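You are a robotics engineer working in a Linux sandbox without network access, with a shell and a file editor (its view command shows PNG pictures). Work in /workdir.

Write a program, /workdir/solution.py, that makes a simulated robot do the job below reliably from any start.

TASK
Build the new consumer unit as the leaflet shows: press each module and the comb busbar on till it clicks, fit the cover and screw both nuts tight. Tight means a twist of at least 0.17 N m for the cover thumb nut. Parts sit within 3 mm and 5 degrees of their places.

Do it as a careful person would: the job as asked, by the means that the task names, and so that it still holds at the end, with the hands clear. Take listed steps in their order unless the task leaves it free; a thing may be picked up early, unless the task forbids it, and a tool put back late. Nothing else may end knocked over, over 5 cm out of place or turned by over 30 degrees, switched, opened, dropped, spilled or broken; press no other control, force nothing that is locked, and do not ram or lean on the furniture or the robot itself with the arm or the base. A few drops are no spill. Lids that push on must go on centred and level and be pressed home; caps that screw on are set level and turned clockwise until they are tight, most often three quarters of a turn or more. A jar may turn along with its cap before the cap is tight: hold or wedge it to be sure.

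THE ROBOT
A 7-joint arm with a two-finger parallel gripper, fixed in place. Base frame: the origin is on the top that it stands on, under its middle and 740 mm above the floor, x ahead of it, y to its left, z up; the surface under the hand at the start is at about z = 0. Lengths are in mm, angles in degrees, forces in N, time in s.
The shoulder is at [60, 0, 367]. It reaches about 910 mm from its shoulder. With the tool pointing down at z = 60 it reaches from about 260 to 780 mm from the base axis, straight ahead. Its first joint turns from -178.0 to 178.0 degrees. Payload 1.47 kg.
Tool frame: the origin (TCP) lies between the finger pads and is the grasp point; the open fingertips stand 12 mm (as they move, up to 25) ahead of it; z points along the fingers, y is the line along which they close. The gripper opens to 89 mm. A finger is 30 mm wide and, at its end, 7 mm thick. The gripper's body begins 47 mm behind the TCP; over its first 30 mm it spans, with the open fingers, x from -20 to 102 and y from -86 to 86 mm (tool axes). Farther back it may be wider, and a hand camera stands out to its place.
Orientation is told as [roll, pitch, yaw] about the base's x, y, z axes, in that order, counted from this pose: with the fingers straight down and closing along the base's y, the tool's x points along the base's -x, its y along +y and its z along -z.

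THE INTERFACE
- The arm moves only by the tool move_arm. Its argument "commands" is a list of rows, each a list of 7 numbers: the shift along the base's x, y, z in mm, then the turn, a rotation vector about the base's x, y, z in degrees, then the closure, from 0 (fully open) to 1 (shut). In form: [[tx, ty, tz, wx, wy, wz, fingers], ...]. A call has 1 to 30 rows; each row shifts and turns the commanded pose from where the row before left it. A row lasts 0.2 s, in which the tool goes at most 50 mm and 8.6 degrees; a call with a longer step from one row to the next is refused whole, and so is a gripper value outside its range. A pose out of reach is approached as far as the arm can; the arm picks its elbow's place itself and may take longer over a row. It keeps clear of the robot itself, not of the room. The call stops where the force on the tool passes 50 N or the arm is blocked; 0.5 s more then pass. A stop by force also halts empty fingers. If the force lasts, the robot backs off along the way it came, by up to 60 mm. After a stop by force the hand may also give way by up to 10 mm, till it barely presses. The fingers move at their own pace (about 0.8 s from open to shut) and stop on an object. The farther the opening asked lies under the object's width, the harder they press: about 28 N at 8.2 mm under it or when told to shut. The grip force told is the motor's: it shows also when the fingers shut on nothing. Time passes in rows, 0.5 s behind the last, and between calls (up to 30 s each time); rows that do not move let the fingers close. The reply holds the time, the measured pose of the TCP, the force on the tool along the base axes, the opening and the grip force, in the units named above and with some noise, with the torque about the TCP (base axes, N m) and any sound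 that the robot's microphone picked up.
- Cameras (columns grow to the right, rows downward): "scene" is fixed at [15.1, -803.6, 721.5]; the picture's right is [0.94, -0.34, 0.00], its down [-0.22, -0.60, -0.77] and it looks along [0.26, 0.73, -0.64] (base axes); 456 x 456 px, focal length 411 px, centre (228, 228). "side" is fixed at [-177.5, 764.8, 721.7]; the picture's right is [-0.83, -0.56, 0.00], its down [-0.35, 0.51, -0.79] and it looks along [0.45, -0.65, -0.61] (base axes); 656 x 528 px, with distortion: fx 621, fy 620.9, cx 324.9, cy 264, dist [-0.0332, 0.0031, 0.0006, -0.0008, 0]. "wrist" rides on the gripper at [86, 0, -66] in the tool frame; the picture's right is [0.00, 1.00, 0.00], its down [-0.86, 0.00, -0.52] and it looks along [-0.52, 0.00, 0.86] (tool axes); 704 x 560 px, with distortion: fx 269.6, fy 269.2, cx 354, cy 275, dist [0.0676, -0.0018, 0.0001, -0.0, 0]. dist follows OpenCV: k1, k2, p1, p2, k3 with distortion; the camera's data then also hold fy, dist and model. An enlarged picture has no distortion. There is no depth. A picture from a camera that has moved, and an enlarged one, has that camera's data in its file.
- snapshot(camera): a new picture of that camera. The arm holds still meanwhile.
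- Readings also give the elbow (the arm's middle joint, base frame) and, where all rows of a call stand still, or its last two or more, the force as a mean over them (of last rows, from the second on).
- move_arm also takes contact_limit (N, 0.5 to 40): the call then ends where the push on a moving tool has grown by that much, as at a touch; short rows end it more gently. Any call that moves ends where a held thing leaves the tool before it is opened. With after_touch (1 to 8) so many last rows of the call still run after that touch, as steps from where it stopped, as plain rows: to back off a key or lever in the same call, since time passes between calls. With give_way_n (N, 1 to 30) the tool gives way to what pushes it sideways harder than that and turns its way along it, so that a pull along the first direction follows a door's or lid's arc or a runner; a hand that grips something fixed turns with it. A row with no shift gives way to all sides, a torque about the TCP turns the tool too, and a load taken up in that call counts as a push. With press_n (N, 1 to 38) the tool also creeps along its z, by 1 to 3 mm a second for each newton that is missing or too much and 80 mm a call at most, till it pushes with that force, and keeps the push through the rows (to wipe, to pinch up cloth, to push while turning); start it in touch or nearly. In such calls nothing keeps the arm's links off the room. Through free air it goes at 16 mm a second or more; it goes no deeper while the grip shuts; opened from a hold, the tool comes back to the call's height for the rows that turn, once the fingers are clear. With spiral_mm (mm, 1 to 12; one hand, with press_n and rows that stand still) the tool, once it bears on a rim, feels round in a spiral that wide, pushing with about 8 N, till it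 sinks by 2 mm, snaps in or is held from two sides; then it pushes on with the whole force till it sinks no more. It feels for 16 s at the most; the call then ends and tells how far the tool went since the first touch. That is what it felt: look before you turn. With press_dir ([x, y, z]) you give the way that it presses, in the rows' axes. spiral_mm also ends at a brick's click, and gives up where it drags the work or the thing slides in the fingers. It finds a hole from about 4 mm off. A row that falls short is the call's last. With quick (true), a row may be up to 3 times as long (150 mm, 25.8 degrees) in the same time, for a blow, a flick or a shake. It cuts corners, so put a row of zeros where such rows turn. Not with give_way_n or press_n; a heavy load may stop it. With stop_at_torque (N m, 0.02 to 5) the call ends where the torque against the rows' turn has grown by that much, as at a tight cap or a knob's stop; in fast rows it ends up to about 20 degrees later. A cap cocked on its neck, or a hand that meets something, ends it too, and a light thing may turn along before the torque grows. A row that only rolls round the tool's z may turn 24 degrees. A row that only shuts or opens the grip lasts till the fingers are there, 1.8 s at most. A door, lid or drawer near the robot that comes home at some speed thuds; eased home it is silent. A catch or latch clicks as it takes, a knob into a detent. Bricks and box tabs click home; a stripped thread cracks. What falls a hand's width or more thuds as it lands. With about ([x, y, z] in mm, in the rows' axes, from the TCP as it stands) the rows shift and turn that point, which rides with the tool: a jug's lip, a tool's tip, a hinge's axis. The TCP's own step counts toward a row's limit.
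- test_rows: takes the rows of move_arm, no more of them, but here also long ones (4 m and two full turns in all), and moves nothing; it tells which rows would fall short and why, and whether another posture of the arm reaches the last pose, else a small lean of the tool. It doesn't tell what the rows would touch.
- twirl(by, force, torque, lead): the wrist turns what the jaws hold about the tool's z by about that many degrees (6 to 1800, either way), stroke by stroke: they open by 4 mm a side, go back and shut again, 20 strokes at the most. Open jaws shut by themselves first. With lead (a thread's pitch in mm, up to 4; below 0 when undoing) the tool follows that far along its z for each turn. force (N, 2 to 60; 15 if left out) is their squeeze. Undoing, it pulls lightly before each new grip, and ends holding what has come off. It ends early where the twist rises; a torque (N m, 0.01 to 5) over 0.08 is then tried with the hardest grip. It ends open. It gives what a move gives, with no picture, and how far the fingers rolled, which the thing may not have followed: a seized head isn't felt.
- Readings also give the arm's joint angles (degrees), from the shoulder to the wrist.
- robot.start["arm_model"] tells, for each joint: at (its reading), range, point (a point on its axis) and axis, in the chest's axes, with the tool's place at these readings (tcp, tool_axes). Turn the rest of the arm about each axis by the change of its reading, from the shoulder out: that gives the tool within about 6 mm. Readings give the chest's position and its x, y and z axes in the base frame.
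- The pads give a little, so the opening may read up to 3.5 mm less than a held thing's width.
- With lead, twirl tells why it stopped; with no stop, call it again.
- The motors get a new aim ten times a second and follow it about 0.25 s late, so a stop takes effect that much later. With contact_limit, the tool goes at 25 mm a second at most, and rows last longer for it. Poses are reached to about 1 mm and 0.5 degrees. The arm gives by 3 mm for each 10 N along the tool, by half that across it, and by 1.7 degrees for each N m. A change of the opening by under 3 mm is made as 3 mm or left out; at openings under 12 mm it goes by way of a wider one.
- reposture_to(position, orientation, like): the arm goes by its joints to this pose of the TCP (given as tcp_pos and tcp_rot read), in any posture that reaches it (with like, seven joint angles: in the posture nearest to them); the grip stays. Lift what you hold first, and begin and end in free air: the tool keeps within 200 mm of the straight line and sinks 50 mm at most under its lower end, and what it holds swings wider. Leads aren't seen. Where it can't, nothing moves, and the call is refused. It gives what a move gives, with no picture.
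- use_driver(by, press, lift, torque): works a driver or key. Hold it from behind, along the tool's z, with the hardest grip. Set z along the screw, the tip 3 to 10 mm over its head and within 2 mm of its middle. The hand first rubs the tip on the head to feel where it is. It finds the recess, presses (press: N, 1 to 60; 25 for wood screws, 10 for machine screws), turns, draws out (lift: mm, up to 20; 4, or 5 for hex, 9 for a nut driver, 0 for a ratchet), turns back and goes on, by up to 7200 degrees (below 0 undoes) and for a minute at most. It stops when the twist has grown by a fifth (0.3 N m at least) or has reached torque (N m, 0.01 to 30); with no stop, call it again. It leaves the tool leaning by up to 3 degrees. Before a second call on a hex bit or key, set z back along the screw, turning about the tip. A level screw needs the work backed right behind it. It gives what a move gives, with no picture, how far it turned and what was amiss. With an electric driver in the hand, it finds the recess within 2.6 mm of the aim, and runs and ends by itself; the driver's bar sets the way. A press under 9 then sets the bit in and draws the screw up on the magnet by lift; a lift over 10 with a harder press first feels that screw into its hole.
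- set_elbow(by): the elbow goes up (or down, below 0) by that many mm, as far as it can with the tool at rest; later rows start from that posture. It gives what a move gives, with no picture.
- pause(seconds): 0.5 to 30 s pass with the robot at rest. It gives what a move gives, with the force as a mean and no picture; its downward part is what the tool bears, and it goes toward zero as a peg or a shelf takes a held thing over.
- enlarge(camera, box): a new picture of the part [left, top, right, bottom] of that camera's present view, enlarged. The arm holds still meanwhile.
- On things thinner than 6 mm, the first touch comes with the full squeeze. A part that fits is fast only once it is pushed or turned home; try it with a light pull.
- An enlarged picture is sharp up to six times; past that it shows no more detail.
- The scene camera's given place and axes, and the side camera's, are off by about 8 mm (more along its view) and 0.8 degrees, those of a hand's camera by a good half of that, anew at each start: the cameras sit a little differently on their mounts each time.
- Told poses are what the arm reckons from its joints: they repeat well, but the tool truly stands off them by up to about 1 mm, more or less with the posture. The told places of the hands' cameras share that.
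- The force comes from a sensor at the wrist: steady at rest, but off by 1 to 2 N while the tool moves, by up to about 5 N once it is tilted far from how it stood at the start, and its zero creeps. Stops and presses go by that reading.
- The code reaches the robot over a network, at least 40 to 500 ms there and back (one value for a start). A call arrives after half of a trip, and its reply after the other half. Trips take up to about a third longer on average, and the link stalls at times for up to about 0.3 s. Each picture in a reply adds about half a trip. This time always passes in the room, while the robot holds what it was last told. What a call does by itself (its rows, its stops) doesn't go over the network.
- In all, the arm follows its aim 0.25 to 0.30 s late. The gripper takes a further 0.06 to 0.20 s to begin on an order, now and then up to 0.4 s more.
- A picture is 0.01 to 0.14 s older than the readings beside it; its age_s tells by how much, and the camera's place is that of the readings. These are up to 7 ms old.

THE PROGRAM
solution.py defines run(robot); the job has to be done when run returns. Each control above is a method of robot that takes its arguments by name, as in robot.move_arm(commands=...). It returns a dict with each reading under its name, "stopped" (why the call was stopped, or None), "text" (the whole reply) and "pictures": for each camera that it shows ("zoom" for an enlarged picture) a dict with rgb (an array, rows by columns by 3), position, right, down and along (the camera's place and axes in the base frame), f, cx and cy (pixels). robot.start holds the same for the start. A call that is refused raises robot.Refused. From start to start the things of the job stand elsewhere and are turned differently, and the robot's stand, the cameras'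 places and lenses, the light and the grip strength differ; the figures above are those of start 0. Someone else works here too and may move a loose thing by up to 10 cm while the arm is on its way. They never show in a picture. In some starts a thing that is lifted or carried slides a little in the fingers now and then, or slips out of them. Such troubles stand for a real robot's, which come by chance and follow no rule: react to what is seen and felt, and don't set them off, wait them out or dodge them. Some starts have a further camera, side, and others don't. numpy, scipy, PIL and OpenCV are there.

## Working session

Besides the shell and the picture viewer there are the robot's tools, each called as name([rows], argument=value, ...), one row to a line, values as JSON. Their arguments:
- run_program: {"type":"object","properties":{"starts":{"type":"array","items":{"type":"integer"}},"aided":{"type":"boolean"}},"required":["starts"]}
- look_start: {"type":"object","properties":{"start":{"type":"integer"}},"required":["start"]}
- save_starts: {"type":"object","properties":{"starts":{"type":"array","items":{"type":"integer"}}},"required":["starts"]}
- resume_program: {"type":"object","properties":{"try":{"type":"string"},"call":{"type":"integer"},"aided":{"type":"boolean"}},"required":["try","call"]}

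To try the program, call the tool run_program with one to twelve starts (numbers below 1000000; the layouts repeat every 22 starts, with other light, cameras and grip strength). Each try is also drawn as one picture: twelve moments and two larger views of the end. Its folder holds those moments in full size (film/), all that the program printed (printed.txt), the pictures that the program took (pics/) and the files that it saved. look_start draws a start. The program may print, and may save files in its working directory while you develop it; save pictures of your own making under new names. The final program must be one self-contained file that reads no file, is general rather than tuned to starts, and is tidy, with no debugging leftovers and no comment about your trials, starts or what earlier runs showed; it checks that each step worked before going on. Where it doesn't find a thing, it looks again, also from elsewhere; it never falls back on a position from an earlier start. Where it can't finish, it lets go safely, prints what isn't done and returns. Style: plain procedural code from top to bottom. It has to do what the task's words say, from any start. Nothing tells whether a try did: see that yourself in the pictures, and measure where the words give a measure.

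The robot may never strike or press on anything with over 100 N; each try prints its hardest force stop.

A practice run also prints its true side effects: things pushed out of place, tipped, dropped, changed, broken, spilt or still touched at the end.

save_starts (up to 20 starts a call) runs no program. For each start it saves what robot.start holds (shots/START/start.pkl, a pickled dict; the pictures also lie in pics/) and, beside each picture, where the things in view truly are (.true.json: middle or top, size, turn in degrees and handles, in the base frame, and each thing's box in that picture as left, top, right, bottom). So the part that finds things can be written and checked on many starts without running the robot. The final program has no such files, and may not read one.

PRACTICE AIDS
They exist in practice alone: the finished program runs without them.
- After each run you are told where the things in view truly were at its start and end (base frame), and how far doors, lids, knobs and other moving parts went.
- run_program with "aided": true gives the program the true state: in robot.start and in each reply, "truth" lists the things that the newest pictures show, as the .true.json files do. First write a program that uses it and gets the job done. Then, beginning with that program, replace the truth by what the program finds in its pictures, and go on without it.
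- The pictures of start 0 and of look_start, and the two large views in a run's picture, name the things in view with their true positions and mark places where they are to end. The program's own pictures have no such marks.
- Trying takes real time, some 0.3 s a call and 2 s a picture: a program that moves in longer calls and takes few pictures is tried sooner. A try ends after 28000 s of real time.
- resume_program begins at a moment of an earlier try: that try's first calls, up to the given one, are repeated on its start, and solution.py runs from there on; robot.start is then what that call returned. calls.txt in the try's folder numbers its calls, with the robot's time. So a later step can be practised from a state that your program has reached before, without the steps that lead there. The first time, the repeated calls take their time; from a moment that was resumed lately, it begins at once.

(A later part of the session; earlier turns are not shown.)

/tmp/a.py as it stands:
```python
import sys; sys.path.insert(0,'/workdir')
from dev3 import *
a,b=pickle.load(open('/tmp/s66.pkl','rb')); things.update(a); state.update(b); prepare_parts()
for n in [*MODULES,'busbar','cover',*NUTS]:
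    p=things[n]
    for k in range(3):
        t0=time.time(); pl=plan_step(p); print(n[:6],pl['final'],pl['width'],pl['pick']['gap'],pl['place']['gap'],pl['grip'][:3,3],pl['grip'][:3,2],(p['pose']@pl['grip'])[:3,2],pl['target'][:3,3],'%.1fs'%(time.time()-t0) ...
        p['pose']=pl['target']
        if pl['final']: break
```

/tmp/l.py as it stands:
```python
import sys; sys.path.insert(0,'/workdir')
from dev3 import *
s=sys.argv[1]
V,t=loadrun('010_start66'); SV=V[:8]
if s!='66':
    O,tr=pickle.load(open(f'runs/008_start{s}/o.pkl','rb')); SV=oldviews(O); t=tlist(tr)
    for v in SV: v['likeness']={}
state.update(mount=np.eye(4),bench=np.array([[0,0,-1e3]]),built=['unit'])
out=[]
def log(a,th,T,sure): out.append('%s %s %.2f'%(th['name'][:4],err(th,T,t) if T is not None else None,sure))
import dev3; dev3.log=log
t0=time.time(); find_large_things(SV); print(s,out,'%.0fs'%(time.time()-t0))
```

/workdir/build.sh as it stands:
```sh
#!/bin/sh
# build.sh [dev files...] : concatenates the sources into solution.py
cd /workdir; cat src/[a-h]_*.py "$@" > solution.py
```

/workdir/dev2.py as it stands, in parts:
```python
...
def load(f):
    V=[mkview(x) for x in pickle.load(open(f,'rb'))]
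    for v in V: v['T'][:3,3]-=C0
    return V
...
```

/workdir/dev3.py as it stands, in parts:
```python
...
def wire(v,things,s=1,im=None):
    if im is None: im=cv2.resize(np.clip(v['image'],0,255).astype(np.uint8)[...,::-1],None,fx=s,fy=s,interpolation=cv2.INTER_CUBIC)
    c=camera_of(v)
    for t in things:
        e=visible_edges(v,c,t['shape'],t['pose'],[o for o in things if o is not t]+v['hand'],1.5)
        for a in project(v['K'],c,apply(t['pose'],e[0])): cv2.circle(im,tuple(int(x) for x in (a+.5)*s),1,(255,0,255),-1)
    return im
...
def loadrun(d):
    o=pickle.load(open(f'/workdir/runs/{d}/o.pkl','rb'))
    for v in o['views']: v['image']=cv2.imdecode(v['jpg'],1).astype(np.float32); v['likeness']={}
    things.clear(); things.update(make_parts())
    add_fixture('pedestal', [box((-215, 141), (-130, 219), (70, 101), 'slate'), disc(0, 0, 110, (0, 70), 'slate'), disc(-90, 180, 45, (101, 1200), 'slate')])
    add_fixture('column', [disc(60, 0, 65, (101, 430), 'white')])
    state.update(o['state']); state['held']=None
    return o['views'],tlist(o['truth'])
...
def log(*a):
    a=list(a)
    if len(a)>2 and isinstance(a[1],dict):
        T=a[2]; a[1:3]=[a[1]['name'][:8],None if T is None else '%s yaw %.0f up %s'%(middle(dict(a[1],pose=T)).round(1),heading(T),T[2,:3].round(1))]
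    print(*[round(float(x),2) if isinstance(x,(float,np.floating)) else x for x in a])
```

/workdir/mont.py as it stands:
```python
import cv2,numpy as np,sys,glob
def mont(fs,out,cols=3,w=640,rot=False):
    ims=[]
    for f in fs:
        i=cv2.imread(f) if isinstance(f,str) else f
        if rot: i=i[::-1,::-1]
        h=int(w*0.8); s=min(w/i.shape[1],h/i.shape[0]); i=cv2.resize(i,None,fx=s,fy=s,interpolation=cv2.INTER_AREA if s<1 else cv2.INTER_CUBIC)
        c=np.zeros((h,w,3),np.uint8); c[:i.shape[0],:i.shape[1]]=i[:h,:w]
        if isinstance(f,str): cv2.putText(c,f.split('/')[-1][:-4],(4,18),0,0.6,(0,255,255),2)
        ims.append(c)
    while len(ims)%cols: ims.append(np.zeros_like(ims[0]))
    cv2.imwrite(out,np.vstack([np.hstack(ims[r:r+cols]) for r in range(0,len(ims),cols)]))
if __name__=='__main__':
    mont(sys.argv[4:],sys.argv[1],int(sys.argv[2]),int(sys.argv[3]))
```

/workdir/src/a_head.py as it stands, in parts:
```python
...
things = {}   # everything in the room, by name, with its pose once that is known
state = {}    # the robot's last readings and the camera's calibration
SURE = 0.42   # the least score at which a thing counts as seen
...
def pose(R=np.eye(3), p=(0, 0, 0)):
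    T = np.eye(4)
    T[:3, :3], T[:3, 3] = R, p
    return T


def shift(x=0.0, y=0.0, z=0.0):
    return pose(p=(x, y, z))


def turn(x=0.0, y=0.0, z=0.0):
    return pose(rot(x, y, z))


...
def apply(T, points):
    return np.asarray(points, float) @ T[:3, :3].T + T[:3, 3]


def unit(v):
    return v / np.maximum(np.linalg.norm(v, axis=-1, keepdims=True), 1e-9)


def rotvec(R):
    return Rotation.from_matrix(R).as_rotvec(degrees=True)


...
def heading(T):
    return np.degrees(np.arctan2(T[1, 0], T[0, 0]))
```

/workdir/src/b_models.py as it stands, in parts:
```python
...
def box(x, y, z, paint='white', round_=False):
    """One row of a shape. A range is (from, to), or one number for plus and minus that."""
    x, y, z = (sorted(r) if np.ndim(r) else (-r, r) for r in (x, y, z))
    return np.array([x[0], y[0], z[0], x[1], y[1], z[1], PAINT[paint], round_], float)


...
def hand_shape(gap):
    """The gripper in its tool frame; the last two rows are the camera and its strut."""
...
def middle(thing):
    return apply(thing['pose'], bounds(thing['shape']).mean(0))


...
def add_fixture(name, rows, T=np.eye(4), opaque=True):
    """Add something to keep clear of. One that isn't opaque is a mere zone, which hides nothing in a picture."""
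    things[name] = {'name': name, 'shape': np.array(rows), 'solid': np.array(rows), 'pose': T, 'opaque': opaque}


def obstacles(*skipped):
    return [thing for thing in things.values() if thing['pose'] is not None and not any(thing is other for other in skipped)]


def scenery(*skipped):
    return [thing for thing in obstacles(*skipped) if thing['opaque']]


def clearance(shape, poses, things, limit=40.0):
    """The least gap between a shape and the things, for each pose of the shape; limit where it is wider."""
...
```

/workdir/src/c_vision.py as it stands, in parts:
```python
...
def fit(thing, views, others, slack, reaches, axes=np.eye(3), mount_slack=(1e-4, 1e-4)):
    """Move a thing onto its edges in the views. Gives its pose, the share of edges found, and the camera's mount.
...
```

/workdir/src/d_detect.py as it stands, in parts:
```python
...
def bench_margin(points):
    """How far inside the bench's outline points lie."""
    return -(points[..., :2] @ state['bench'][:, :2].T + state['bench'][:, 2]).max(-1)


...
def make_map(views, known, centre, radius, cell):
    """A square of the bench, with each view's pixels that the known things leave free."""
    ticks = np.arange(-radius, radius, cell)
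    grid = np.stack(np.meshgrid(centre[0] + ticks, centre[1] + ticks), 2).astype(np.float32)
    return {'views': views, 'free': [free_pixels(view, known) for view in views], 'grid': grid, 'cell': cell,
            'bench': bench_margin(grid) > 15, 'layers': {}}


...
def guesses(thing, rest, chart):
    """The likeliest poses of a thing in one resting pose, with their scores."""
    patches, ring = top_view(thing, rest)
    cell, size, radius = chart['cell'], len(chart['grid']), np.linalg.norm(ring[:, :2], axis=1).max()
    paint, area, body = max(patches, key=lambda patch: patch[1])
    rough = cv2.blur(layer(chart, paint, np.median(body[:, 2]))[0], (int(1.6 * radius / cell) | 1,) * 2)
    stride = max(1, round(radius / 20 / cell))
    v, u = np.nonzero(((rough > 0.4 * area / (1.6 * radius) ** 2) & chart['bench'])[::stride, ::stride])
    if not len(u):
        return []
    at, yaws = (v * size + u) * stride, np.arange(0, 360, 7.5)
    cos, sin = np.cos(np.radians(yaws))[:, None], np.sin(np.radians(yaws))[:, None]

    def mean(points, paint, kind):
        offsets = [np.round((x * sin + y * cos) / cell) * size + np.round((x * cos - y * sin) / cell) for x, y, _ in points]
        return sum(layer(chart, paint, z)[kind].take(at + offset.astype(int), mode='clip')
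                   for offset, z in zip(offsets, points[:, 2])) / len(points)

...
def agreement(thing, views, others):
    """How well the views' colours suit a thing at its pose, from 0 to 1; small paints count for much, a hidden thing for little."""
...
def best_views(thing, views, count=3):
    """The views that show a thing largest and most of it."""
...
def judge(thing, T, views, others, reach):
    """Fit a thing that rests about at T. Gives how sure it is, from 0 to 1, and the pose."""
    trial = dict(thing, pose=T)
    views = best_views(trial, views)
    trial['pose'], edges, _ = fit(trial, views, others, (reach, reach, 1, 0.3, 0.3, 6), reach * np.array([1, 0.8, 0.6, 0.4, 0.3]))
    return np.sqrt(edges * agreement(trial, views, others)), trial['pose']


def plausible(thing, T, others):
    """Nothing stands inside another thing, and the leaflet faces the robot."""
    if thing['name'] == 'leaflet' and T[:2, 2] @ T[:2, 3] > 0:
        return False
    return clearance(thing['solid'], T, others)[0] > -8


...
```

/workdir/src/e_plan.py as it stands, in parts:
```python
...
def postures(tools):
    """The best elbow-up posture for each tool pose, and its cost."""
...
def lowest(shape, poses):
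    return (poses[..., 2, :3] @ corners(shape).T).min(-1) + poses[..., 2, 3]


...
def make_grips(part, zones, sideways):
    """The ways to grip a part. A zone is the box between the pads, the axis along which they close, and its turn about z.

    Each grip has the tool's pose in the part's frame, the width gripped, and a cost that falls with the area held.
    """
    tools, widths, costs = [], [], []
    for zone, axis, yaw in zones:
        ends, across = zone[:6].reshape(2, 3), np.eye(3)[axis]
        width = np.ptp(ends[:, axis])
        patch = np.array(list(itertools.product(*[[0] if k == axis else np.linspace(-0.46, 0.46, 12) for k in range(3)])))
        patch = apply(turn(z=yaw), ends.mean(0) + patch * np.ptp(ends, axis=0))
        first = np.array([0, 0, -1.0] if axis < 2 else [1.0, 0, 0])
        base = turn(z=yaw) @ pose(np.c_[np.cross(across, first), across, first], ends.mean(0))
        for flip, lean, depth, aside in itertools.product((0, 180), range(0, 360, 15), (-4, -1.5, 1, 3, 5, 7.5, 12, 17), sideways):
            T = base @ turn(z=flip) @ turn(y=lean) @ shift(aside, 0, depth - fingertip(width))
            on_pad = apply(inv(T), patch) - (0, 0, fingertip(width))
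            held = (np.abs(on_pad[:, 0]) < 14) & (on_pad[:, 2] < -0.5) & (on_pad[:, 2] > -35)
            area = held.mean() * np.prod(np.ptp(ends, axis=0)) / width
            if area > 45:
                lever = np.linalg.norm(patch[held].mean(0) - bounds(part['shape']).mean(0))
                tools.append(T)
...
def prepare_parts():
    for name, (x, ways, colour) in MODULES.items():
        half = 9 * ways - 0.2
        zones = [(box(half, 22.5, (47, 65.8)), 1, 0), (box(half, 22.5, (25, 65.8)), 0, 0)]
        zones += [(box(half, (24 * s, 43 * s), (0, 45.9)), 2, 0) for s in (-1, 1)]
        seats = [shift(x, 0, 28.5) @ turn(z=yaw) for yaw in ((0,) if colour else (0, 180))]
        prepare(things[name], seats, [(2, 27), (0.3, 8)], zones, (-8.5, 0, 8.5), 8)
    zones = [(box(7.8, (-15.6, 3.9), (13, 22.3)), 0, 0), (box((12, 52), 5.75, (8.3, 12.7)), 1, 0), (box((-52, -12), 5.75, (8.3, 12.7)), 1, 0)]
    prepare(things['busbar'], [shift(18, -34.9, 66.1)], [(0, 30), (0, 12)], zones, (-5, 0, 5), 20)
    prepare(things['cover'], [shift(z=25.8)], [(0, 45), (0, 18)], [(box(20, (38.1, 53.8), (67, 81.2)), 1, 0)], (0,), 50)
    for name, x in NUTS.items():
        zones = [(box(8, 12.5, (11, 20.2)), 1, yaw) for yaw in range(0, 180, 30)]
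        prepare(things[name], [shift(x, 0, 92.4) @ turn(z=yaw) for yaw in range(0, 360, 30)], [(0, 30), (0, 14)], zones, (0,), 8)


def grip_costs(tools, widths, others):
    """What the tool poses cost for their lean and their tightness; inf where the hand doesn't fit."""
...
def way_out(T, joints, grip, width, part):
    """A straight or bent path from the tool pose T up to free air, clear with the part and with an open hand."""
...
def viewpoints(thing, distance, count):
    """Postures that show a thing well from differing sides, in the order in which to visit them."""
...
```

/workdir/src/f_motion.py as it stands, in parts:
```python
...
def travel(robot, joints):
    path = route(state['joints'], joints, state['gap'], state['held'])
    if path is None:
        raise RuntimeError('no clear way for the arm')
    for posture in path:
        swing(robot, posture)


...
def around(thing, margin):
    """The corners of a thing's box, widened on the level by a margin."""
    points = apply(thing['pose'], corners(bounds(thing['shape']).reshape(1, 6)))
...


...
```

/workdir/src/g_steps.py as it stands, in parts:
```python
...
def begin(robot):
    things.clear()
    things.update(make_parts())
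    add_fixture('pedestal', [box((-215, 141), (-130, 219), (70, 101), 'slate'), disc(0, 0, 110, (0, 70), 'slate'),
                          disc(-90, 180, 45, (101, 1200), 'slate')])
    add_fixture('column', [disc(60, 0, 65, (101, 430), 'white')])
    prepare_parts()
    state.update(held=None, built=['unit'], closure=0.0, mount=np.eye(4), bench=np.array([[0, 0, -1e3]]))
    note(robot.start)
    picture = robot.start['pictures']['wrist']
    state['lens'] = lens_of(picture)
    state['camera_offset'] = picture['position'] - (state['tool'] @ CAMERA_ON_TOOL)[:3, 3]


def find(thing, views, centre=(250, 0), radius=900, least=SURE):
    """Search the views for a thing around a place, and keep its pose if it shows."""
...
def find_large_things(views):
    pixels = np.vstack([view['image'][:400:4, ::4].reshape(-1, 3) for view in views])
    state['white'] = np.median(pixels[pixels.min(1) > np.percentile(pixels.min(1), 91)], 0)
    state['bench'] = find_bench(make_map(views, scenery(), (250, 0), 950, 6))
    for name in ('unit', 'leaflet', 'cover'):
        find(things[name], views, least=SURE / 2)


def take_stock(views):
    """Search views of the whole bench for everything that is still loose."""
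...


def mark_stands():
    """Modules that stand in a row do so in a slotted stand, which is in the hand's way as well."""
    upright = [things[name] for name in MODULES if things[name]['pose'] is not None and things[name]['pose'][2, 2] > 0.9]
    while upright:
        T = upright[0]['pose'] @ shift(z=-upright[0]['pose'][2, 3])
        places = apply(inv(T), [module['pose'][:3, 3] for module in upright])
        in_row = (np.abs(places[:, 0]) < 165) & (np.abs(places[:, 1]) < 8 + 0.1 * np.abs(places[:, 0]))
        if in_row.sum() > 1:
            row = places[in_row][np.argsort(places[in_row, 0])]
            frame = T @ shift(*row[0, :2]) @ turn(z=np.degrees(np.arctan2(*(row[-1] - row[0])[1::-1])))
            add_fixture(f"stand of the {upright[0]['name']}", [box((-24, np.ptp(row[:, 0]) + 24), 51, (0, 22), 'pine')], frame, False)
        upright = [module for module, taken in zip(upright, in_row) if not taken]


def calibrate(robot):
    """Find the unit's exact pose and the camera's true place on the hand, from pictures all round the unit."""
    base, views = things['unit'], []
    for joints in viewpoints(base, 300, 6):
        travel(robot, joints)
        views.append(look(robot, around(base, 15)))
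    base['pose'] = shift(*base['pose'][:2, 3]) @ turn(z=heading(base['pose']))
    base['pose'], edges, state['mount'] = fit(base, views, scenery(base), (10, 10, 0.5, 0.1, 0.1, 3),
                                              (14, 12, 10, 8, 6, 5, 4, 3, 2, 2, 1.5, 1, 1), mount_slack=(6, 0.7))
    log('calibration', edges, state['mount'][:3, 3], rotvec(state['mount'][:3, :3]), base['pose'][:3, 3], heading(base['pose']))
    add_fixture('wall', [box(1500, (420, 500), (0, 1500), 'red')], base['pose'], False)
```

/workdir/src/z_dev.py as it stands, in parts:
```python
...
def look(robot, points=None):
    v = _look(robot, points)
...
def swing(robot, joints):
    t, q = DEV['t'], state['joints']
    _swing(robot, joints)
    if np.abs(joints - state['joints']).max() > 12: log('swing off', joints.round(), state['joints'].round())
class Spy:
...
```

```bash
cd /workdir; python3 - <<'E'
p='src/g_steps.py'; s=open(p).read()
a=s.index("def calibrate")
s=s[:a]+'''def calibrate(robot):
    """Find the unit's exact pose and the camera's true place on the hand, from pictures all round the unit."""
    base, views, fits = things['unit'], [], []
    for joints in viewpoints(base, 300, 6):
        travel(robot, joints)
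        views.append(look(robot, around(base, 15)))
    for yaw in (0, 180):
        trial = dict(base, pose=shift(*base['pose'][:2, 3]) @ turn(z=heading(base['pose']) + yaw))
        fits.append(fit(trial, views, scenery(base), (10, 10, 0.5, 0.1, 0.1, 3), (14, 12, 10, 8, 6, 5, 4, 3, 2, 2, 1.5, 1, 1), mount_slack=(6, 0.7)))
    base['pose'], edges, state['mount'] = max(fits, key=lambda found: found[1])
    log('calibration', [round(float(f[1]), 2) for f in fits], state['mount'][:3, 3], rotvec(state['mount'][:3, :3]), base['pose'][:3, 3], heading(base['pose']))
    if edges < 0.55:
        raise RuntimeError("the unit's base can't be made out")


def mark_wall():
    """Keep out of what lies beyond the bench's back edge."""
    T, steps = things['unit']['pose'], np.arange(300, 900, 10)
    on_bench = bench_margin(apply(T, steps[:, None] * [0, 1, 0])) > 0
    back = steps[on_bench].max(initial=400)
    log('wall', back)
    add_fixture('wall', [box(1500, (back, back + 80), (0, 1500))], T, False)
'''
open(p,'w').write(s)
p='src/h_job.py'; s=open(p).read()
s=s.replace("    mark_stands()\n","    mark_stands()\n    mark_wall()\n")
open(p,'w').write(s)
p='src/d_detect.py'; s=open(p).read()
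s=s.replace("""    stride = max(1, round(radius / 20 / cell))
    v, u = np.nonzero(((rough > 0.4 * area / (1.6 * radius) ** 2) & chart['bench'])[::stride, ::stride])
""","""    likely = (rough > 0.4 * area / (1.6 * radius) ** 2) & chart['bench']
    stride = max(1, round(radius / (9 if likely.sum() > 5000 else 20) / cell))
    v, u = np.nonzero(likely[::stride, ::stride])
""")
open(p,'w').write(s)
p='src/e_plan.py'; s=open(p).read()
s=s.replace("zones, (-5, 0, 5), 20)","zones, (-10, -5, 0, 5, 10), 20)")
open(p,'w').write(s)
p='src/z_dev.py'; s=open(p).read()
s=s.replace("if np.abs(joints - state['joints']).max() > 12:","if np.abs(joints - state['joints'])[[1, 3, 4, 5, 6]].max() > 15:")
open(p,'w').write(s)
E
python3 /tmp/a.py | tail -7;  cat > /tmp/b.py <<'E'
import sys; sys.path.insert(0,'/workdir')
from dev3 import *
import dev3
V,t=loadrun('011_start88'); state['mount']=np.eye(4); it=iter(V[8:14])
for n in ('unit','leaflet','cover'): things[n]['pose']=V[8]['poses'][n]
dev3.travel=lambda *a:0; dev3.look=lambda *a:next(it)
calibrate(None); mark_wall(); t0=time.time(); take_stock(V[:8]); print(time.time()-t0)
E
python3 /tmp/b.py
```

```text
earth  True 45.0 65.0 65.0 [ 8.5   0.   72.19] [ 0.  0. -1.] [ 0.01  0.01 -1.  ] [311.41  36.07  28.26] 0.1s
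purple True 45.0 65.0 65.0 [ 8.5   0.   72.19] [ 0.  0. -1.] [ 0.  0. -1.] [311.33   9.07  28.2 ] 0.1s
blue b True 45.0 65.0 65.0 [ 8.5   0.   72.19] [ 0.  0. -1.] [-0.    0.01 -1.  ] [311.27  -8.93  28.16] 0.1s
orange True 45.0 65.0 65.0 [ 8.5   0.   72.19] [ 0.  0. -1.] [ 0.01  0.   -1.  ] [311.22 -26.93  28.11] 0.1s
yellow True 45.0 65.0 65.0 [ 8.5   0.   72.19] [ 0.  0. -1.] [ 0.01 -0.   -1.  ] [311.16 -44.93  28.07] 0.1s
green  True 45.0 65.0 65.0 [ 8.5   0.   72.19] [ 0.  0. -1.] [ 0.01  0.01 -1.  ] [311.11 -62.93  28.03] 0.1s
blanki True 45.0 65.0 65.0 [-8.5   0.   72.19] [ 0.  0. -1.] [ 0.01 -0.01 -1.  ] [311.05 -80.93  27.98] 0.1s
calibration [0.6, 0.76] [-0.04 -0.64 12.51] [-0.3   0.11 -0.12] [310.72   0.89  -0.17] -89.96
wall 450
find leaflet [563.3 -89.3 132.4] yaw -91 up [-0.   0.9  0.5] 0.78
find cover [438.1 400.7  41.8] yaw -131 up [-0. -0.  1.] 0.75
find isolator [403.  191.5  15.2] yaw 6 up [ 1. -0. -0.] 0.76
find earth le [ 251.4 -319.5   44.7] yaw -91 up [-0.  0.  1.] 0.71
find purple b [ 254.4 -220.1   43.7] yaw -92 up [-0.  0.  1.] 0.65
find blue bre [205.4 234.9  41.3] yaw -71 up [-0.  0.  1.] 0.61
find orange b [ 249.6 -373.8   44.9] yaw -92 up [0. 0. 1.] 0.71
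find yellow b [156.7 380.3  42.5] yaw -71 up [0. 0. 1.] 0.65
find green br [ 253.  -265.    43.9] yaw -92 up [-0.  0.  1.] 0.6
find blanking [437.7   5.4  31.5] yaw -5 up [ 0. -0.  1.] 0.76
find busbar [ 502.4 -359.7    9.1] yaw -180 up [-0.   0.5  0.9] 0.58
find left nut [ 279.5 -488.5    8.9] yaw 68 up [-0.  0.  1.] 0.78
find right nu [ 155.2 -150.3    8.4] yaw -101 up [ 0. -0.  1.] 0.7
find block [ 371.4 -249.7    5.4] yaw -90 up [0. 0. 1.] 0.73
37.182912826538086Traceback (most recent call last):
  File "/tmp/a.py", line 7, in <module>
    t0=time.time(); pl=plan_step(p); print(n[:6],pl['final'],pl['width'],pl['pick']['gap'],pl['place']['gap'],pl['grip'][:3,3],pl['grip'][:3,2],(p['pose']@pl['grip'])[:3,2],pl['target'][:3,3],'%.1fs'%(time.time()-t0))
                       ~~~~~~~~~^^^
  File "all", line 855, in plan_step
RuntimeError: no way to move the busbar
```

```bash
cd /workdir; cat > /tmp/b.py <<'E'
import sys; sys.path.insert(0,'/workdir')
from dev3 import *
a,b=pickle.load(open('/tmp/s66.pkl','rb')); things.update(a); state.update(b); prepare_parts()
p=things['busbar']; g=p['grips']; o=obstacles(p); print(p['pose'],lowest(p['shape'],p['pose']),[lowest(p['shape'],r) for r in p['rests']],[r[2,:3] for r in p['rests']])
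c=grip_costs(p['pose']@g['tool'],g['width'],[]); c2=grip_costs(p['pose']@g['tool'],g['width'],o); print(np.isfinite(c).sum(),np.isfinite(c2).sum())
for i in np.argsort(c+g['cost'])[:25]:
    T0=p['pose']@g['tool'][i]; q0,e0=postures(T0[None]); h=hand_shape(g['width'][i]+8)
    print(g['tool'][i][:3,3],T0[:3,2],T0[:3,0],g['width'][i],'%.1f %.1f'%(c[i],g['cost'][i]),e0,way_out(T0,q0[0],g['tool'][i],g['width'][i],p) is not None,[(x['name'],round(clearance(h,T0,[x])[0])) for x in o if clearance(h,T0,[x])[0]<10])
E
python3 /tmp/b.py
```

```text
[[  -1.      0.02   -0.01  503.06]
 [  -0.02   -0.88    0.48 -370.56]
 [  -0.      0.48    0.88    1.04]
 [   0.      0.      0.      1.  ]] 0.7403666667302318 [np.float64(8.0), np.float64(0.0), np.float64(3.552713678800501e-15), np.float64(1.7763568394002505e-15), np.float64(0.0), np.float64(-8.881784197001252e-16)] [array([0., 0., 1.]), array([0.  , 0.48, 0.88]), array([-0.,  0., -1.]), array([0., 1., 0.]), array([-0.  , -0.98, -0.19]), array([-0.  , -0.85,  0.53])]
48 0
[ 0.   -5.85 39.64] [ 0.01 -0.48 -0.88] [-0.02  0.88 -0.48] 15.6 0.8 1.2 [0.53] False [('leaflet', -21)]
[ 0.   -5.85 39.64] [ 0.01 -0.48 -0.88] [ 0.02 -0.88  0.48] 15.6 0.8 1.2 [0.53] False [('leaflet', -18)]
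[ 0.   -0.85 39.64] [ 0.01 -0.48 -0.88] [ 0.02 -0.88  0.48] 15.6 0.7 1.4 [0.52] False [('leaflet', -17)]
[-0.   -0.85 39.64] [ 0.01 -0.48 -0.88] [-0.02  0.88 -0.48] 15.6 0.7 1.4 [0.52] False [('leaflet', -17)]
[ 0.   -5.85 41.64] [ 0.01 -0.48 -0.88] [ 0.02 -0.88  0.48] 15.6 0.8 1.6 [0.52] False [('leaflet', -18)]
[ 0.   -5.85 41.64] [ 0.01 -0.48 -0.88] [-0.02  0.88 -0.48] 15.6 0.8 1.6 [0.52] False [('leaflet', -22)]
[-0.   -0.85 41.64] [ 0.01 -0.48 -0.88] [-0.02  0.88 -0.48] 15.6 0.7 1.8 [0.52] False [('leaflet', -17)]
[ 0.   -0.85 41.64] [ 0.01 -0.48 -0.88] [ 0.02 -0.88  0.48] 15.6 0.7 1.8 [0.52] False [('leaflet', -17)]
[  0.   -10.85  41.64] [ 0.01 -0.48 -0.88] [-0.02  0.88 -0.48] 15.6 0.9 1.8 [0.53] False [('leaflet', -26)]
[  0.   -10.85  41.64] [ 0.01 -0.48 -0.88] [ 0.02 -0.88  0.48] 15.6 0.9 1.8 [0.53] False [('leaflet', -20)]
[ 0.   -6.71 40.18] [ 0.02 -0.69 -0.72] [-0.02  0.72 -0.69] 15.6 1.2 1.5 [0.74] False [('leaflet', -34)]
[ 0.   -6.71 40.18] [ 0.02 -0.69 -0.72] [ 0.02 -0.72  0.69] 15.6 1.2 1.5 [0.79] False [('leaflet', -29)]
[  0.   -10.85  39.64] [ 0.01 -0.48 -0.88] [-0.02  0.88 -0.48] 15.6 1.3 1.4 [0.53] False [('leaflet', -25)]
[  0.   -10.85  39.64] [ 0.01 -0.48 -0.88] [ 0.02 -0.88  0.48] 15.6 1.3 1.4 [0.53] False [('leaflet', -19)]
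[-0.    4.15 39.64] [ 0.01 -0.48 -0.88] [-0.02  0.88 -0.48] 15.6 0.7 2.1 [0.51] False [('leaflet', -16)]
[ 0.    4.15 39.64] [ 0.01 -0.48 -0.88] [ 0.02 -0.88  0.48] 15.6 0.7 2.1 [0.51] False [('leaflet', -16)]
[  0.   -12.06  40.82] [ 0.02 -0.69 -0.72] [ 0.02 -0.72  0.69] 15.6 1.4 1.7 [0.79] False [('leaflet', -34)]
[  0.   -12.06  40.82] [ 0.02 -0.69 -0.72] [-0.02  0.72 -0.69] 15.6 1.4 1.7 [0.74] False [('leaflet', -39)]
[ 0.   -7.23 42.12] [ 0.02 -0.69 -0.72] [-0.02  0.72 -0.69] 15.6 1.2 1.9 [0.74] False [('leaflet', -35)]
[ 0.   -7.23 42.12] [ 0.02 -0.69 -0.72] [ 0.02 -0.72  0.69] 15.6 1.2 1.9 [0.79] False [('leaflet', -30)]
[ 0.    4.15 41.64] [ 0.01 -0.48 -0.88] [ 0.02 -0.88  0.48] 15.6 0.7 2.5 [0.51] False [('leaflet', -16)]
[-0.    4.15 41.64] [ 0.01 -0.48 -0.88] [-0.02  0.88 -0.48] 15.6 0.7 2.5 [0.51] False [('leaflet', -16)]
[-0.   -1.88 41.48] [ 0.02 -0.69 -0.72] [-0.02  0.72 -0.69] 15.6 1.1 2.1 [0.74] False [('leaflet', -30)]
[ 0.   -1.88 41.48] [ 0.02 -0.69 -0.72] [ 0.02 -0.72  0.69] 15.6 1.1 2.1 [0.78] False [('leaflet', -26)]
[ 0.   -9.3  43.41] [ 0.01 -0.24 -0.97] [-0.02  0.97 -0.24] 15.6 0.5 2.8 [0.22] False [('leaflet', -10)]
```

```bash
cd /workdir; python3 - <<'E'
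p='src/e_plan.py'; s=open(p).read()
s=s.replace("the axis along which they close, and its turn about z.","the axis along which they close, and its turn.")
s=s.replace("for zone, axis, yaw in zones:","for zone, axis, frame in zones:").replace("apply(turn(z=yaw), ends.mean(0)","apply(frame, ends.mean(0)").replace("base = turn(z=yaw) @ pose(","base = frame @ pose(")
s=s.replace("(47, 65.8)), 1, 0), (box(half, 22.5, (25, 65.8)), 0, 0)]","(47, 65.8)), 1, turn()), (box(half, 22.5, (25, 65.8)), 0, turn())]").replace("(0, 45.9)), 2, 0)","(0, 45.9)), 2, turn())")
s=s.replace("""(13, 22.3)), 0, 0), (box((12, 52), 5.75, (8.3, 12.7)), 1, 0), (box((-52, -12), 5.75, (8.3, 12.7)), 1, 0)]""",
"""(13, 22.3)), 0, turn()), (box(7.8, (-24.4, 1.1), (7, 11)), 1, turn(x=-28.7)),
             (box(7.8, (-15.6, 5.75), (8.3, 12.7)), 1, turn())]""")
s=s.replace("(67, 81.2)), 1, 0)]","(67, 81.2)), 1, turn())]").replace("(11, 20.2)), 1, yaw)","(11, 20.2)), 1, turn(z=yaw))").replace("zones, (-10, -5, 0, 5, 10), 20)","zones, (-5, 0, 5), 20)")
open(p,'w').write(s)
E
python3 /tmp/a.py | tail -7; ./build.sh src/z_dev.py
```

```text
blanki True 45.0 65.0 65.0 [-8.5   0.   72.19] [ 0.  0. -1.] [ 0.01 -0.01 -1.  ] [311.05 -80.93  27.98] 0.1s
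busbar False 25.5 45.5 45.5 [ 0.    4.6  32.67] [ 0.   -0.48 -0.88] [ 0. -0. -1.] [ 420.   -439.7     0.27] 0.2s
busbar True 15.6 35.6 35.6 [ 0.   -3.82 44.53] [ 0.   -0.26 -0.97] [-0.   -0.24 -0.97] [276.3  -17.91  65.69] 0.1s
cover True 15.699999999999996 35.699999999999996 23.699999999999996 [ 0.   45.95 94.09] [ 0.  0. -1.] [ 0.  0. -1.] [311.3    0.08  25.48] 0.1s
left n False 25.0 45.0 45.0 [ 0.    5.15 34.8 ] [-0.   -0.26 -0.97] [-0.14  0.22 -0.97] [  90. -430.    0.] 0.2s
left n True 25.0 45.0 45.0 [ 0.    0.   35.48] [ 0.  0. -1.] [ 0.  0. -1.] [311.57 112.91  92.35] 0.1s
right  True 25.0 45.0 45.0 [ 0.    0.   35.48] [ 0.  0. -1.] [ 0. -0. -1.] [ 310.88 -113.08   91.81] 0.1s
```

run_program(starts=[88], aided=true)

```text
start 88: the program ran to its end; ended at 23 s after 17 calls; force stops 0; side effects: none; picture: runs/012_start88/film.png
truly, at the start (base frame, mm): consumer unit cover middle [438.0, 400.0, 41.0], turned -131.0 degrees; red isolator switch middle [402.0, 190.0, 18.0], turned -21.0 degrees; earth leakage breaker middle [250.0, -319.0, 46.0], turned -92.0 degrees; purple toggle breaker middle [254.0, -220.0, 46.0], turned -92.0 degrees; blue toggle breaker middle [206.0, 234.0, 46.0], turned -71.0 degrees; orange toggle breaker middle [249.0, -373.0, 46.0], turned -92.0 degrees; green toggle breaker middle [252.0, -265.0, 46.0], turned -92.0 degrees; grey blanking module middle [436.0, 5.0, 33.0], turned 175.0 degrees; comb busbar middle [501.0, -359.0, 8.0], turned -179.0 degrees; cover thumb nut middle [278.0, -487.0, 11.0], turned -137.0 degrees; cover thumb nut middle [154.0, -150.0, 11.0], turned 132.0 degrees; consumer unit leaflet middle [582.0, -90.0, 133.0], turned -91.0 degrees; slotted stand middle [181.0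, 306.0, 11.0], turned -71.0 degrees
truly, at the end (base frame, mm): consumer unit cover middle [438.0, 400.0, 41.0], turned -131.0 degrees; red isolator switch middle [402.0, 190.0, 18.0], turned -21.0 degrees; earth leakage breaker middle [250.0, -319.0, 46.0], turned -92.0 degrees; purple toggle breaker middle [254.0, -220.0, 46.0], turned -92.0 degrees; blue toggle breaker middle [206.0, 234.0, 46.0], turned -71.0 degrees; orange toggle breaker middle [249.0, -373.0, 46.0], turned -92.0 degrees; green toggle breaker middle [252.0, -265.0, 46.0], turned -92.0 degrees; grey blanking module middle [436.0, 5.0, 33.0], turned 175.0 degrees; comb busbar middle [501.0, -359.0, 8.0], turned -179.0 degrees; cover thumb nut middle [278.0, -487.0, 11.0], turned -137.0 degrees; cover thumb nut middle [154.0, -150.0, 11.0], turned 132.0 degrees
[17 v7 23s] find unit [318.2   5.7  45.9] yaw -99 up [0. 0. 1.] 0.2
[17 v7 23s] find leaflet [562.7 -88.3 144.9] yaw -91 up [-0.   0.9  0.5] 0.77
[17 v7 23s] find cover [437.  401.9  53.7] yaw -131 up [-0. -0.  1.] 0.75
Traceback (most recent call last):
  File "solution.py", line 1291, in run
    _run(Spy(robot))
    ~~~~^^^^^^^^^^^^
  File "solution.py", line 1244, in run
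    calibrate(robot)
    ~~~~~~~~~^^^^^^^
  File "solution.py", line 1043, in calibrate
    for joints in viewpoints(base, 300, 6):
                  ~~~~~~~~~~^^^^^^^^^^^^^^
  File "solution.py", line 862, in viewpoints
    centre, tools = middle(thing), []
                    ~~~~~~^^^^^^^
  File "solution.py", line 161, in middle
    return apply(thing['pose'], bounds(thing['shape']).mean(0))
  File "solution.py", line 44, in apply
    return np.asarray(points, float) @ T[:3, :3].T + T[:3, 3]
                                       ~^^^^^^^^
TypeError: 'NoneType' object is not subscriptable

[17 v7 23s] cpu 8.32
```

```bash
cd /workdir; python3 - <<'E'
p='src/d_detect.py'; s=open(p).read()
s=s.replace("stride = max(1, round(radius / (9 if likely.sum() > 5000 else 20) / cell))","stride = 2 if likely.sum() > 5000 and radius > 40 else 1")
open(p,'w').write(s)
E
cat > /tmp/b.py <<'E'
import sys; sys.path.insert(0,'/workdir')
from dev3 import *
import dev3
V,t=loadrun('012_start88'); state['mount']=np.eye(4); SV=V[:8]
u=things['unit']; known=scenery(u)
ch=make_map(SV,known,(250,0),900,6)
for sc,T in guesses(u,u['rests'][0],ch):
    s,T2=judge(u,T,SV,known,22); bv=best_views(dict(u,pose=T2),SV)
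    print('%.1f'%sc,T[:3,3],heading(T),'->%.2f'%s,T2[:3,3],heading(T2),agreement(dict(u,pose=T2),bv,known))
for z in (0,12):
    T=shift(311,1,z)@turn(z=-90); s,T2=judge(u,T,SV,known,8);  print(s,T2[:3,3],heading(T2),agreement(dict(u,pose=T2),bv,known))
u['pose']=T2; bv=best_views(u,SV)
mont([wire(v,[u],2) for v in bv[:2]],'v/a.png',2,900)
E
python3 /tmp/b.py
```

```text
46.4 [298.   0.   0.] -82.50000000000001 ->0.23 [304.71   2.53   6.16] -86.23437482170556 0.36528568642755566
46.0 [310.   0.   0.] 89.99999999999999 ->0.37 [308.7    3.56   9.34] 89.71670257760589 0.32193607227685894
40.4 [562.  36.   0.] -97.5 ->0.15 [564.69  35.58  -2.26] -95.24990290065573 0.28458602491777407
39.1 [334.  96.   0.] -157.50000000000003 ->0.15 [333.98  96.42  -1.16] -156.96154039948823 0.286403738823279
0.35282254124226664 [310.06   1.29   6.2 ] -89.8257572580331 0.4091394096284329
0.5310310717374241 [310.58   3.16  12.46] -90.1143525913142 0.4257894124579248
```

View /workdir/v/a.png

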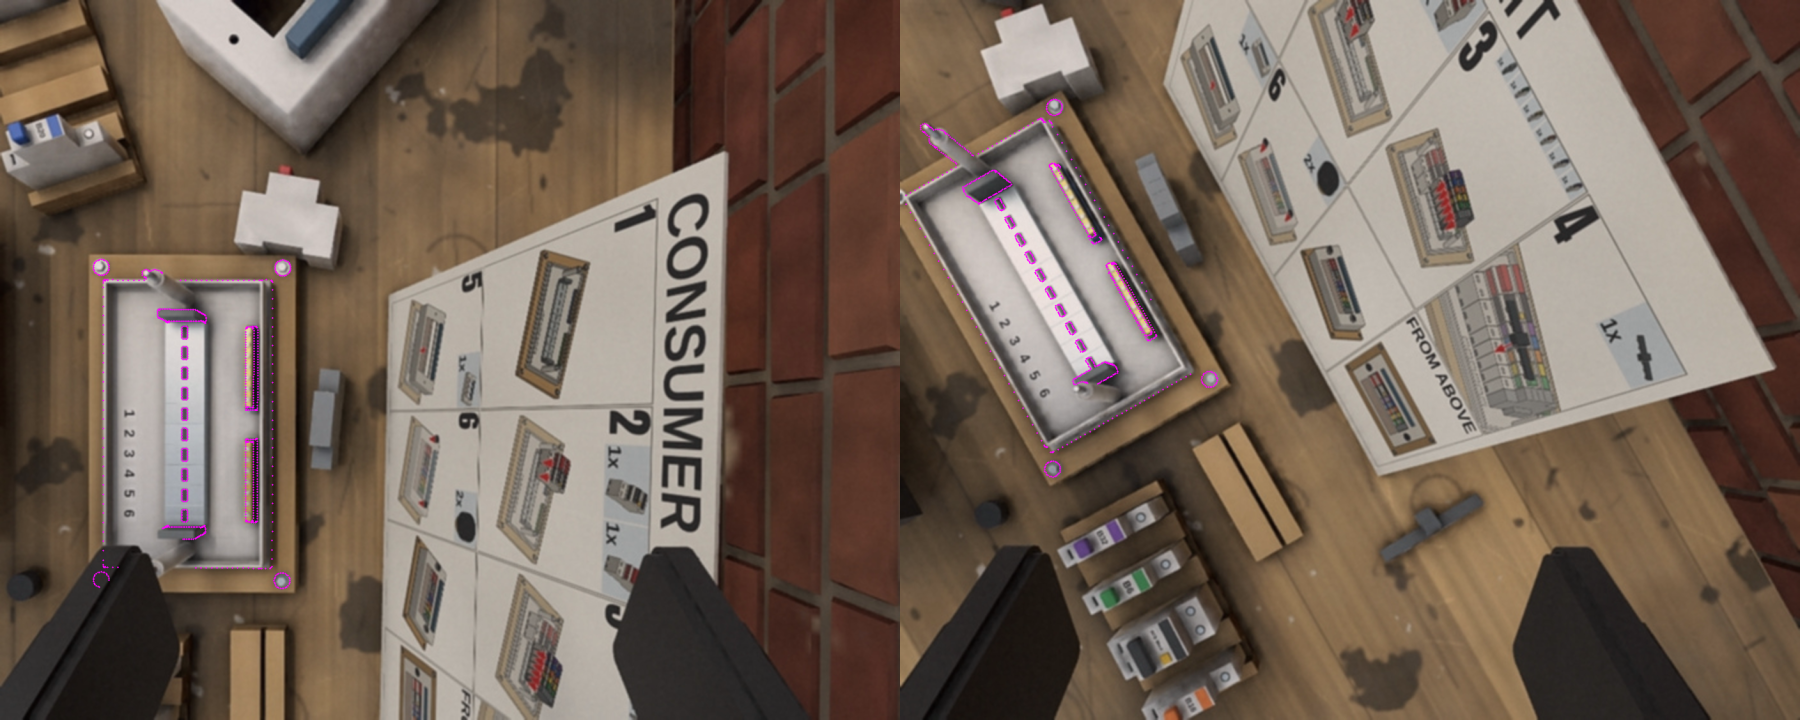

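```bash
cd /workdir; python3 - <<'E'
p='src/d_detect.py'; s=open(p).read()
s=s.replace("(reach, reach, 1, 0.3, 0.3, 6)","(reach, reach, state['height_slack'], 0.3, 0.3, 6)")
open(p,'w').write(s)
p='src/g_steps.py'; s=open(p).read()
s=s.replace("mount=np.eye(4), bench","mount=np.eye(4), height_slack=10, bench")
s=s.replace("""    for yaw in (0, 180):
        trial""","""    find(base, views, middle(base), 400, 0)
    for yaw in (0, 180):
        trial""")
s=s.replace("    if edges < 0.55:","    state['height_slack'] = 1\n    if edges < 0.55:")
s=s.replace("find(things[name], views, least=SURE / 2)","find(things[name], views, least=SURE / 3)")
open(p,'w').write(s)
E
sed -i "s/state.update(mount=np.eye(4),/state.update(mount=np.eye(4),height_slack=10,/; s/^V,t=loadrun.*/V,t=loadrun('012_start88' if s=='88' else '010_start66'); SV=V[:8]/; s/if s!='66'/if s not in('66','88')/; s/out.append('%s %s %.2f'%(th\['name'\]\[:4\],err(th,T,t) if T is not None else None,sure))/out.append('%s %s %.2f'%(th['name'][:4],(err(th,T,t) if th['name']!='unit' else str(T[:3,3].round())+'%.0f'%heading(T)) if T is not None else None,sure))/" /tmp/l.py
for s in 88 66 44 45 46 47 49 50 55 57 62 63; do echo $s; done | OMP_NUM_THREADS=1 xargs -P2 -n1 python3 /tmp/l.py; ./build.sh src/z_dev.py
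```

```text
88 ['unit [309.   3.  11.]90 0.38', 'leaf 20/-0 0.77', 'cove 14/-0 0.74'] 5s
66 ['unit [308.  -2.  -4.]-90 0.52', 'leaf 23/-0 0.80', 'cove 7/-0 0.70'] 5s
44 ['unit [308.  -3.   6.]90 0.36', 'leaf 20/-0 0.80', 'cove 8/0 0.75'] 5s
45 ['unit [ 300. -154.  -10.]90 0.40', 'leaf 30/1 0.64', 'cove 11/1 0.64'] 5s
46 ['unit [316. -52.  -1.]-89 0.43', 'leaf 14/1 0.75', 'cove 8/1 0.64'] 5s
47 ['unit [309.  99.   6.]-90 0.47', 'leaf 26/-0 0.60', 'cove 8/-0 0.71'] 5s
49 ['unit [ 216. -214.   -1.]-135 0.45', 'leaf 26/0 0.71', 'cove 6/0 0.73'] 6s
50 ['unit [ 309. -198.    6.]90 0.45', 'leaf 24/-1 0.64', 'cove 7/-1 0.69'] 6s
55 ['unit [311. 306.   4.]-90 0.49', 'leaf 16/1 0.73', 'cove 11/0 0.63'] 5s
57 ['unit [311. 302.  -4.]-90 0.49', 'leaf 19/-0 0.73', 'cove 6/-0 0.53'] 5s
62 ['unit [506.  66.  -3.]-135 0.51', 'leaf 18/-1 0.74', 'cove None 0.00'] 4s
63 ['unit [ 310. -201.    9.]90 0.45', 'leaf 23/-0 0.71', 'cove 12/1 0.75'] 7s
```

```bash
cd /workdir; cat >> /tmp/l.py <<'E'
if len(sys.argv)>2:
    u=things['cover']; known=scenery(u); ch=make_map(SV,known,(250,0),900,6)
    print([x for a,x in t if a in('leaflet','cover')], things['leaflet']['pose'])
    for sc,T in guesses(u,u['rests'][0],ch): print(sc,T[:3,3],heading(T),[(k['name'],round(clearance(u['solid'],T,[k])[0])) for k in known])
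    mont([wire(v,known[:2],1) for v in SV[2:6]],'v/a.png',4,480)
E
python3 /tmp/l.py 62 1
```

```text
62 ['unit [506.  66.  -3.]-135 0.51', 'leaf 18/-1 0.74', 'cove None 0.00'] 4s
[{'name': 'consumer unit cover', 'centre': [806.0, 121.0, 41.0], 'size': [260.0, 148.0, 83.0], 'yaw': -33.0, 'tilt': 0, 'foot_top_z': [0.0, 83.0]}, {'name': 'consumer unit leaflet', 'centre': [636.0, -199.0, 133.0], 'size': [420.0, 193.0, 265.0], 'yaw': -132.0, 'tilt': 0, 'foot_top_z': [0.0, 265.0]}] [[  -0.68    0.35   -0.65  569.56]
 [  -0.74   -0.33    0.59 -133.93]
 [  -0.01    0.88    0.48   -3.13]
 [   0.      0.      0.      1.  ]]
101.29828997981193 [802. 120.   0.] -30.00000000000003 [('unit', -10), ('leaflet', 40), ('pedestal', 40), ('column', 40)]
74.90282018807756 [ 58. 156.   0.] 75.0 [('unit', 40), ('leaflet', 40), ('pedestal', -63), ('column', 20)]
70.30027298442052 [-182. -108.    0.] -135.0 [('unit', 40), ('leaflet', 40), ('pedestal', -63), ('column', 40)]
69.86792789665809 [-146.  -48.    0.] 142.5 [('unit', 40), ('leaflet', 40), ('pedestal', -63), ('column', 34)]
```

```bash
cd /workdir; sed -i "s/return clearance(thing\['solid'\], T, others)\[0\] > -8/return clearance(thing['solid'], T, others)[0] > -max(8, size_of(thing) \/ 10)/" src/d_detect.py; python3 /tmp/l.py 62; ./build.sh src/z_dev.py
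```

```text
62 ['unit [506.  66.  -3.]-135 0.51', 'leaf 18/-1 0.74', 'cove 7/0 0.66'] 5s
```

run_program(starts=[88], aided=true)

```text
start 88: the program ran to its end; ended at 640 s after 445 calls; force stops 0; side effects: cu grey is still touched; picture: runs/013_start88/film.png
truly, at the start (base frame, mm): consumer unit cover middle [438.0, 400.0, 41.0], turned -131.0 degrees; red isolator switch middle [402.0, 190.0, 18.0], turned -21.0 degrees; earth leakage breaker middle [250.0, -319.0, 46.0], turned -92.0 degrees; purple toggle breaker middle [254.0, -220.0, 46.0], turned -92.0 degrees; blue toggle breaker middle [206.0, 234.0, 46.0], turned -71.0 degrees; orange toggle breaker middle [249.0, -373.0, 46.0], turned -92.0 degrees; green toggle breaker middle [252.0, -265.0, 46.0], turned -92.0 degrees; grey blanking module middle [436.0, 5.0, 33.0], turned 175.0 degrees; comb busbar middle [501.0, -359.0, 8.0], turned -179.0 degrees; cover thumb nut middle [278.0, -487.0, 11.0], turned -137.0 degrees; cover thumb nut middle [154.0, -150.0, 11.0], turned 132.0 degrees; consumer unit leaflet middle [582.0, -90.0, 133.0], turned -91.0 degrees; slotted stand middle [181.0, 306.0, 11.0], turned -71.0 degrees
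truly, at the end (base frame, mm): consumer unit cover middle [438.0, 400.0, 41.0], turned -131.0 degrees; red isolator switch middle [310.0, 72.0, 67.0], turned -90.0 degrees; earth leakage breaker middle [310.0, 36.0, 67.0], turned -90.0 degrees; purple toggle breaker middle [310.0, 9.0, 67.0], turned -90.0 degrees; blue toggle breaker middle [310.0, -9.0, 67.0], turned -90.0 degrees; orange toggle breaker middle [310.0, -27.0, 67.0], turned -90.0 degrees; yellow toggle breaker middle [310.0, -45.0, 67.0], turned -90.0 degrees; green toggle breaker middle [310.0, -63.0, 67.0], turned -90.0 degrees; grey blanking module middle [310.0, -82.0, 80.0], turned 90.0 degrees; comb busbar middle [501.0, -359.0, 8.0], turned -179.0 degrees; cover thumb nut middle [278.0, -487.0, 11.0], turned -137.0 degrees; cover thumb nut middle [154.0, -150.0, 11.0], turned 132.0 degrees; grooved block middle [370.0, -250.0, 8.0], turned -90.0 degrees; slotted stand middle [251.0, -296.0, 11.0], turned -92.0 degrees; consumer unit leaflet middle [582.0, -90.0, 133.0], turned -91.0 degrees; slotted stand middle [181.0, 306.0, 11.0], turned -71.0 degrees
 -260.0] | chest position: [-0.1, 0.2, 367.1] | chest axes: [[1.0, 0.0, 0.0002], [0.0, 1.0, 0.0], [-0.0002, 0.0, 1.0]]
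[413 v84 593s] press 37 [-0.26 -0.28 -3.74] time_s: 592.6 | tcp_pos: [310.3, -70.7, 99.2] | tcp_rot: [0.2, 0.6, 89.7] | force: [-13.9, -1.5, 36.2] | mean force: [-12.75, -1.04, 33.27] | torque: [0.14, 0.2, 0.03] | finger_gap: 44.9 | grip_force: 25.6 | joint angles: [-19.3, -3.7, 3.7, 170.9, -1.6, 12.8, 76.2] | elbow: [91.9, -8.0, 663.0] | joints allow a turn about the tool's z of: [90.0, -250.0] | chest position: [-0.1, 0.2, 367.1] | chest axes: [[1.0, 0.0, 0.0004], [0.0, 1.0, -0.0001], [-0.0004, 0.0001, 1.0]]
[421 v86 604s] seated 0.98 [ 0.17 -0.13  0.94] [-0.05  0.12 -0.26]
[421 v86 604s] ===== blanking module
[425 v88 610s] find blanking [437.    5.3  32.2] yaw -5 up [-0. -0.  1.] 0.58
[425 v88 610s] plan True 45.0 65.0 65.0 [ 8.5   0.   74.69] [ 0.  0. -1.] [310.75 -80.07  28.22]
[428 v89 616s] hover blanking [436.6   5.4  32.1] yaw -5 up [-0. -0.  1.] 0.46 [0.4  0.07]
[431 v89 622s] reach None [0.87 0.32]
[432 v89 624s] reach None [0.28 0.32]
[433 v89 625s] grip 44.9 24.1 [0.1, 0.7, 0.3]
[436 v90 628s] in hand 0.83 [ 0.39 -0.14 -0.44] [ 0.19 -0.01  0.4 ]
[438 v91 630s] in hand 0.89 [-0.37  0.    0.2 ] [-0.49 -0.24 -0.17]
[438 v91 630s] sight 0.8 [0.48 0.23 0.35] off [-0.19 -0.29 91.88] [-0.21  0.11 -0.11]
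[439 v91 634s] reach None [1.14 0.33]
[444 v92 638s] in hand 0.93 [-0.1  -0.22 -0.07] [ 0.46 -0.25  0.14]
[444 v92 638s] sight 0.92 [0.52 0.11 0.52] off [ 1.61  0.55 27.26] [ 0.15  0.27 -0.16]
[445 v92 640s] reach stopped in row 1: the force on the tool changed by as much as was asked; the commanded pose now lies on the row's line, as far along as the tool got [9.97 0.5 ]
Traceback (most recent call last):
  File "solution.py", line 1293, in run
    _run(Spy(robot))
    ~~~~^^^^^^^^^^^^
  File "solution.py", line 1252, in run
    install(robot, things[name])
    ~~~~~~~^^^^^^^^^^^^^^^^^^^^^
  File "solution.py", line 1235, in install
    finish(robot, part, line_up(robot, part, plan))
                        ~~~~~~~^^^^^^^^^^^^^^^^^^^
  File "solution.py", line 1184, in line_up
    bring(robot, part, built['pose'] @ shift(aside, 0, height) @ part['seat'])
    ~~~~~^^^^^^^^^^^^^^^^^^^^^^^^^^^^^^^^^^^^^^^^^^^^^^^^^^^^^^^^^^^^^^^^^^^^^
  File "solution.py", line 1169, in bring
    raise RuntimeError(f"the {part['name']} met something over its seat")
RuntimeError: the blanking module met something over its seat

[445 v92 640s] cpu 85.65
```

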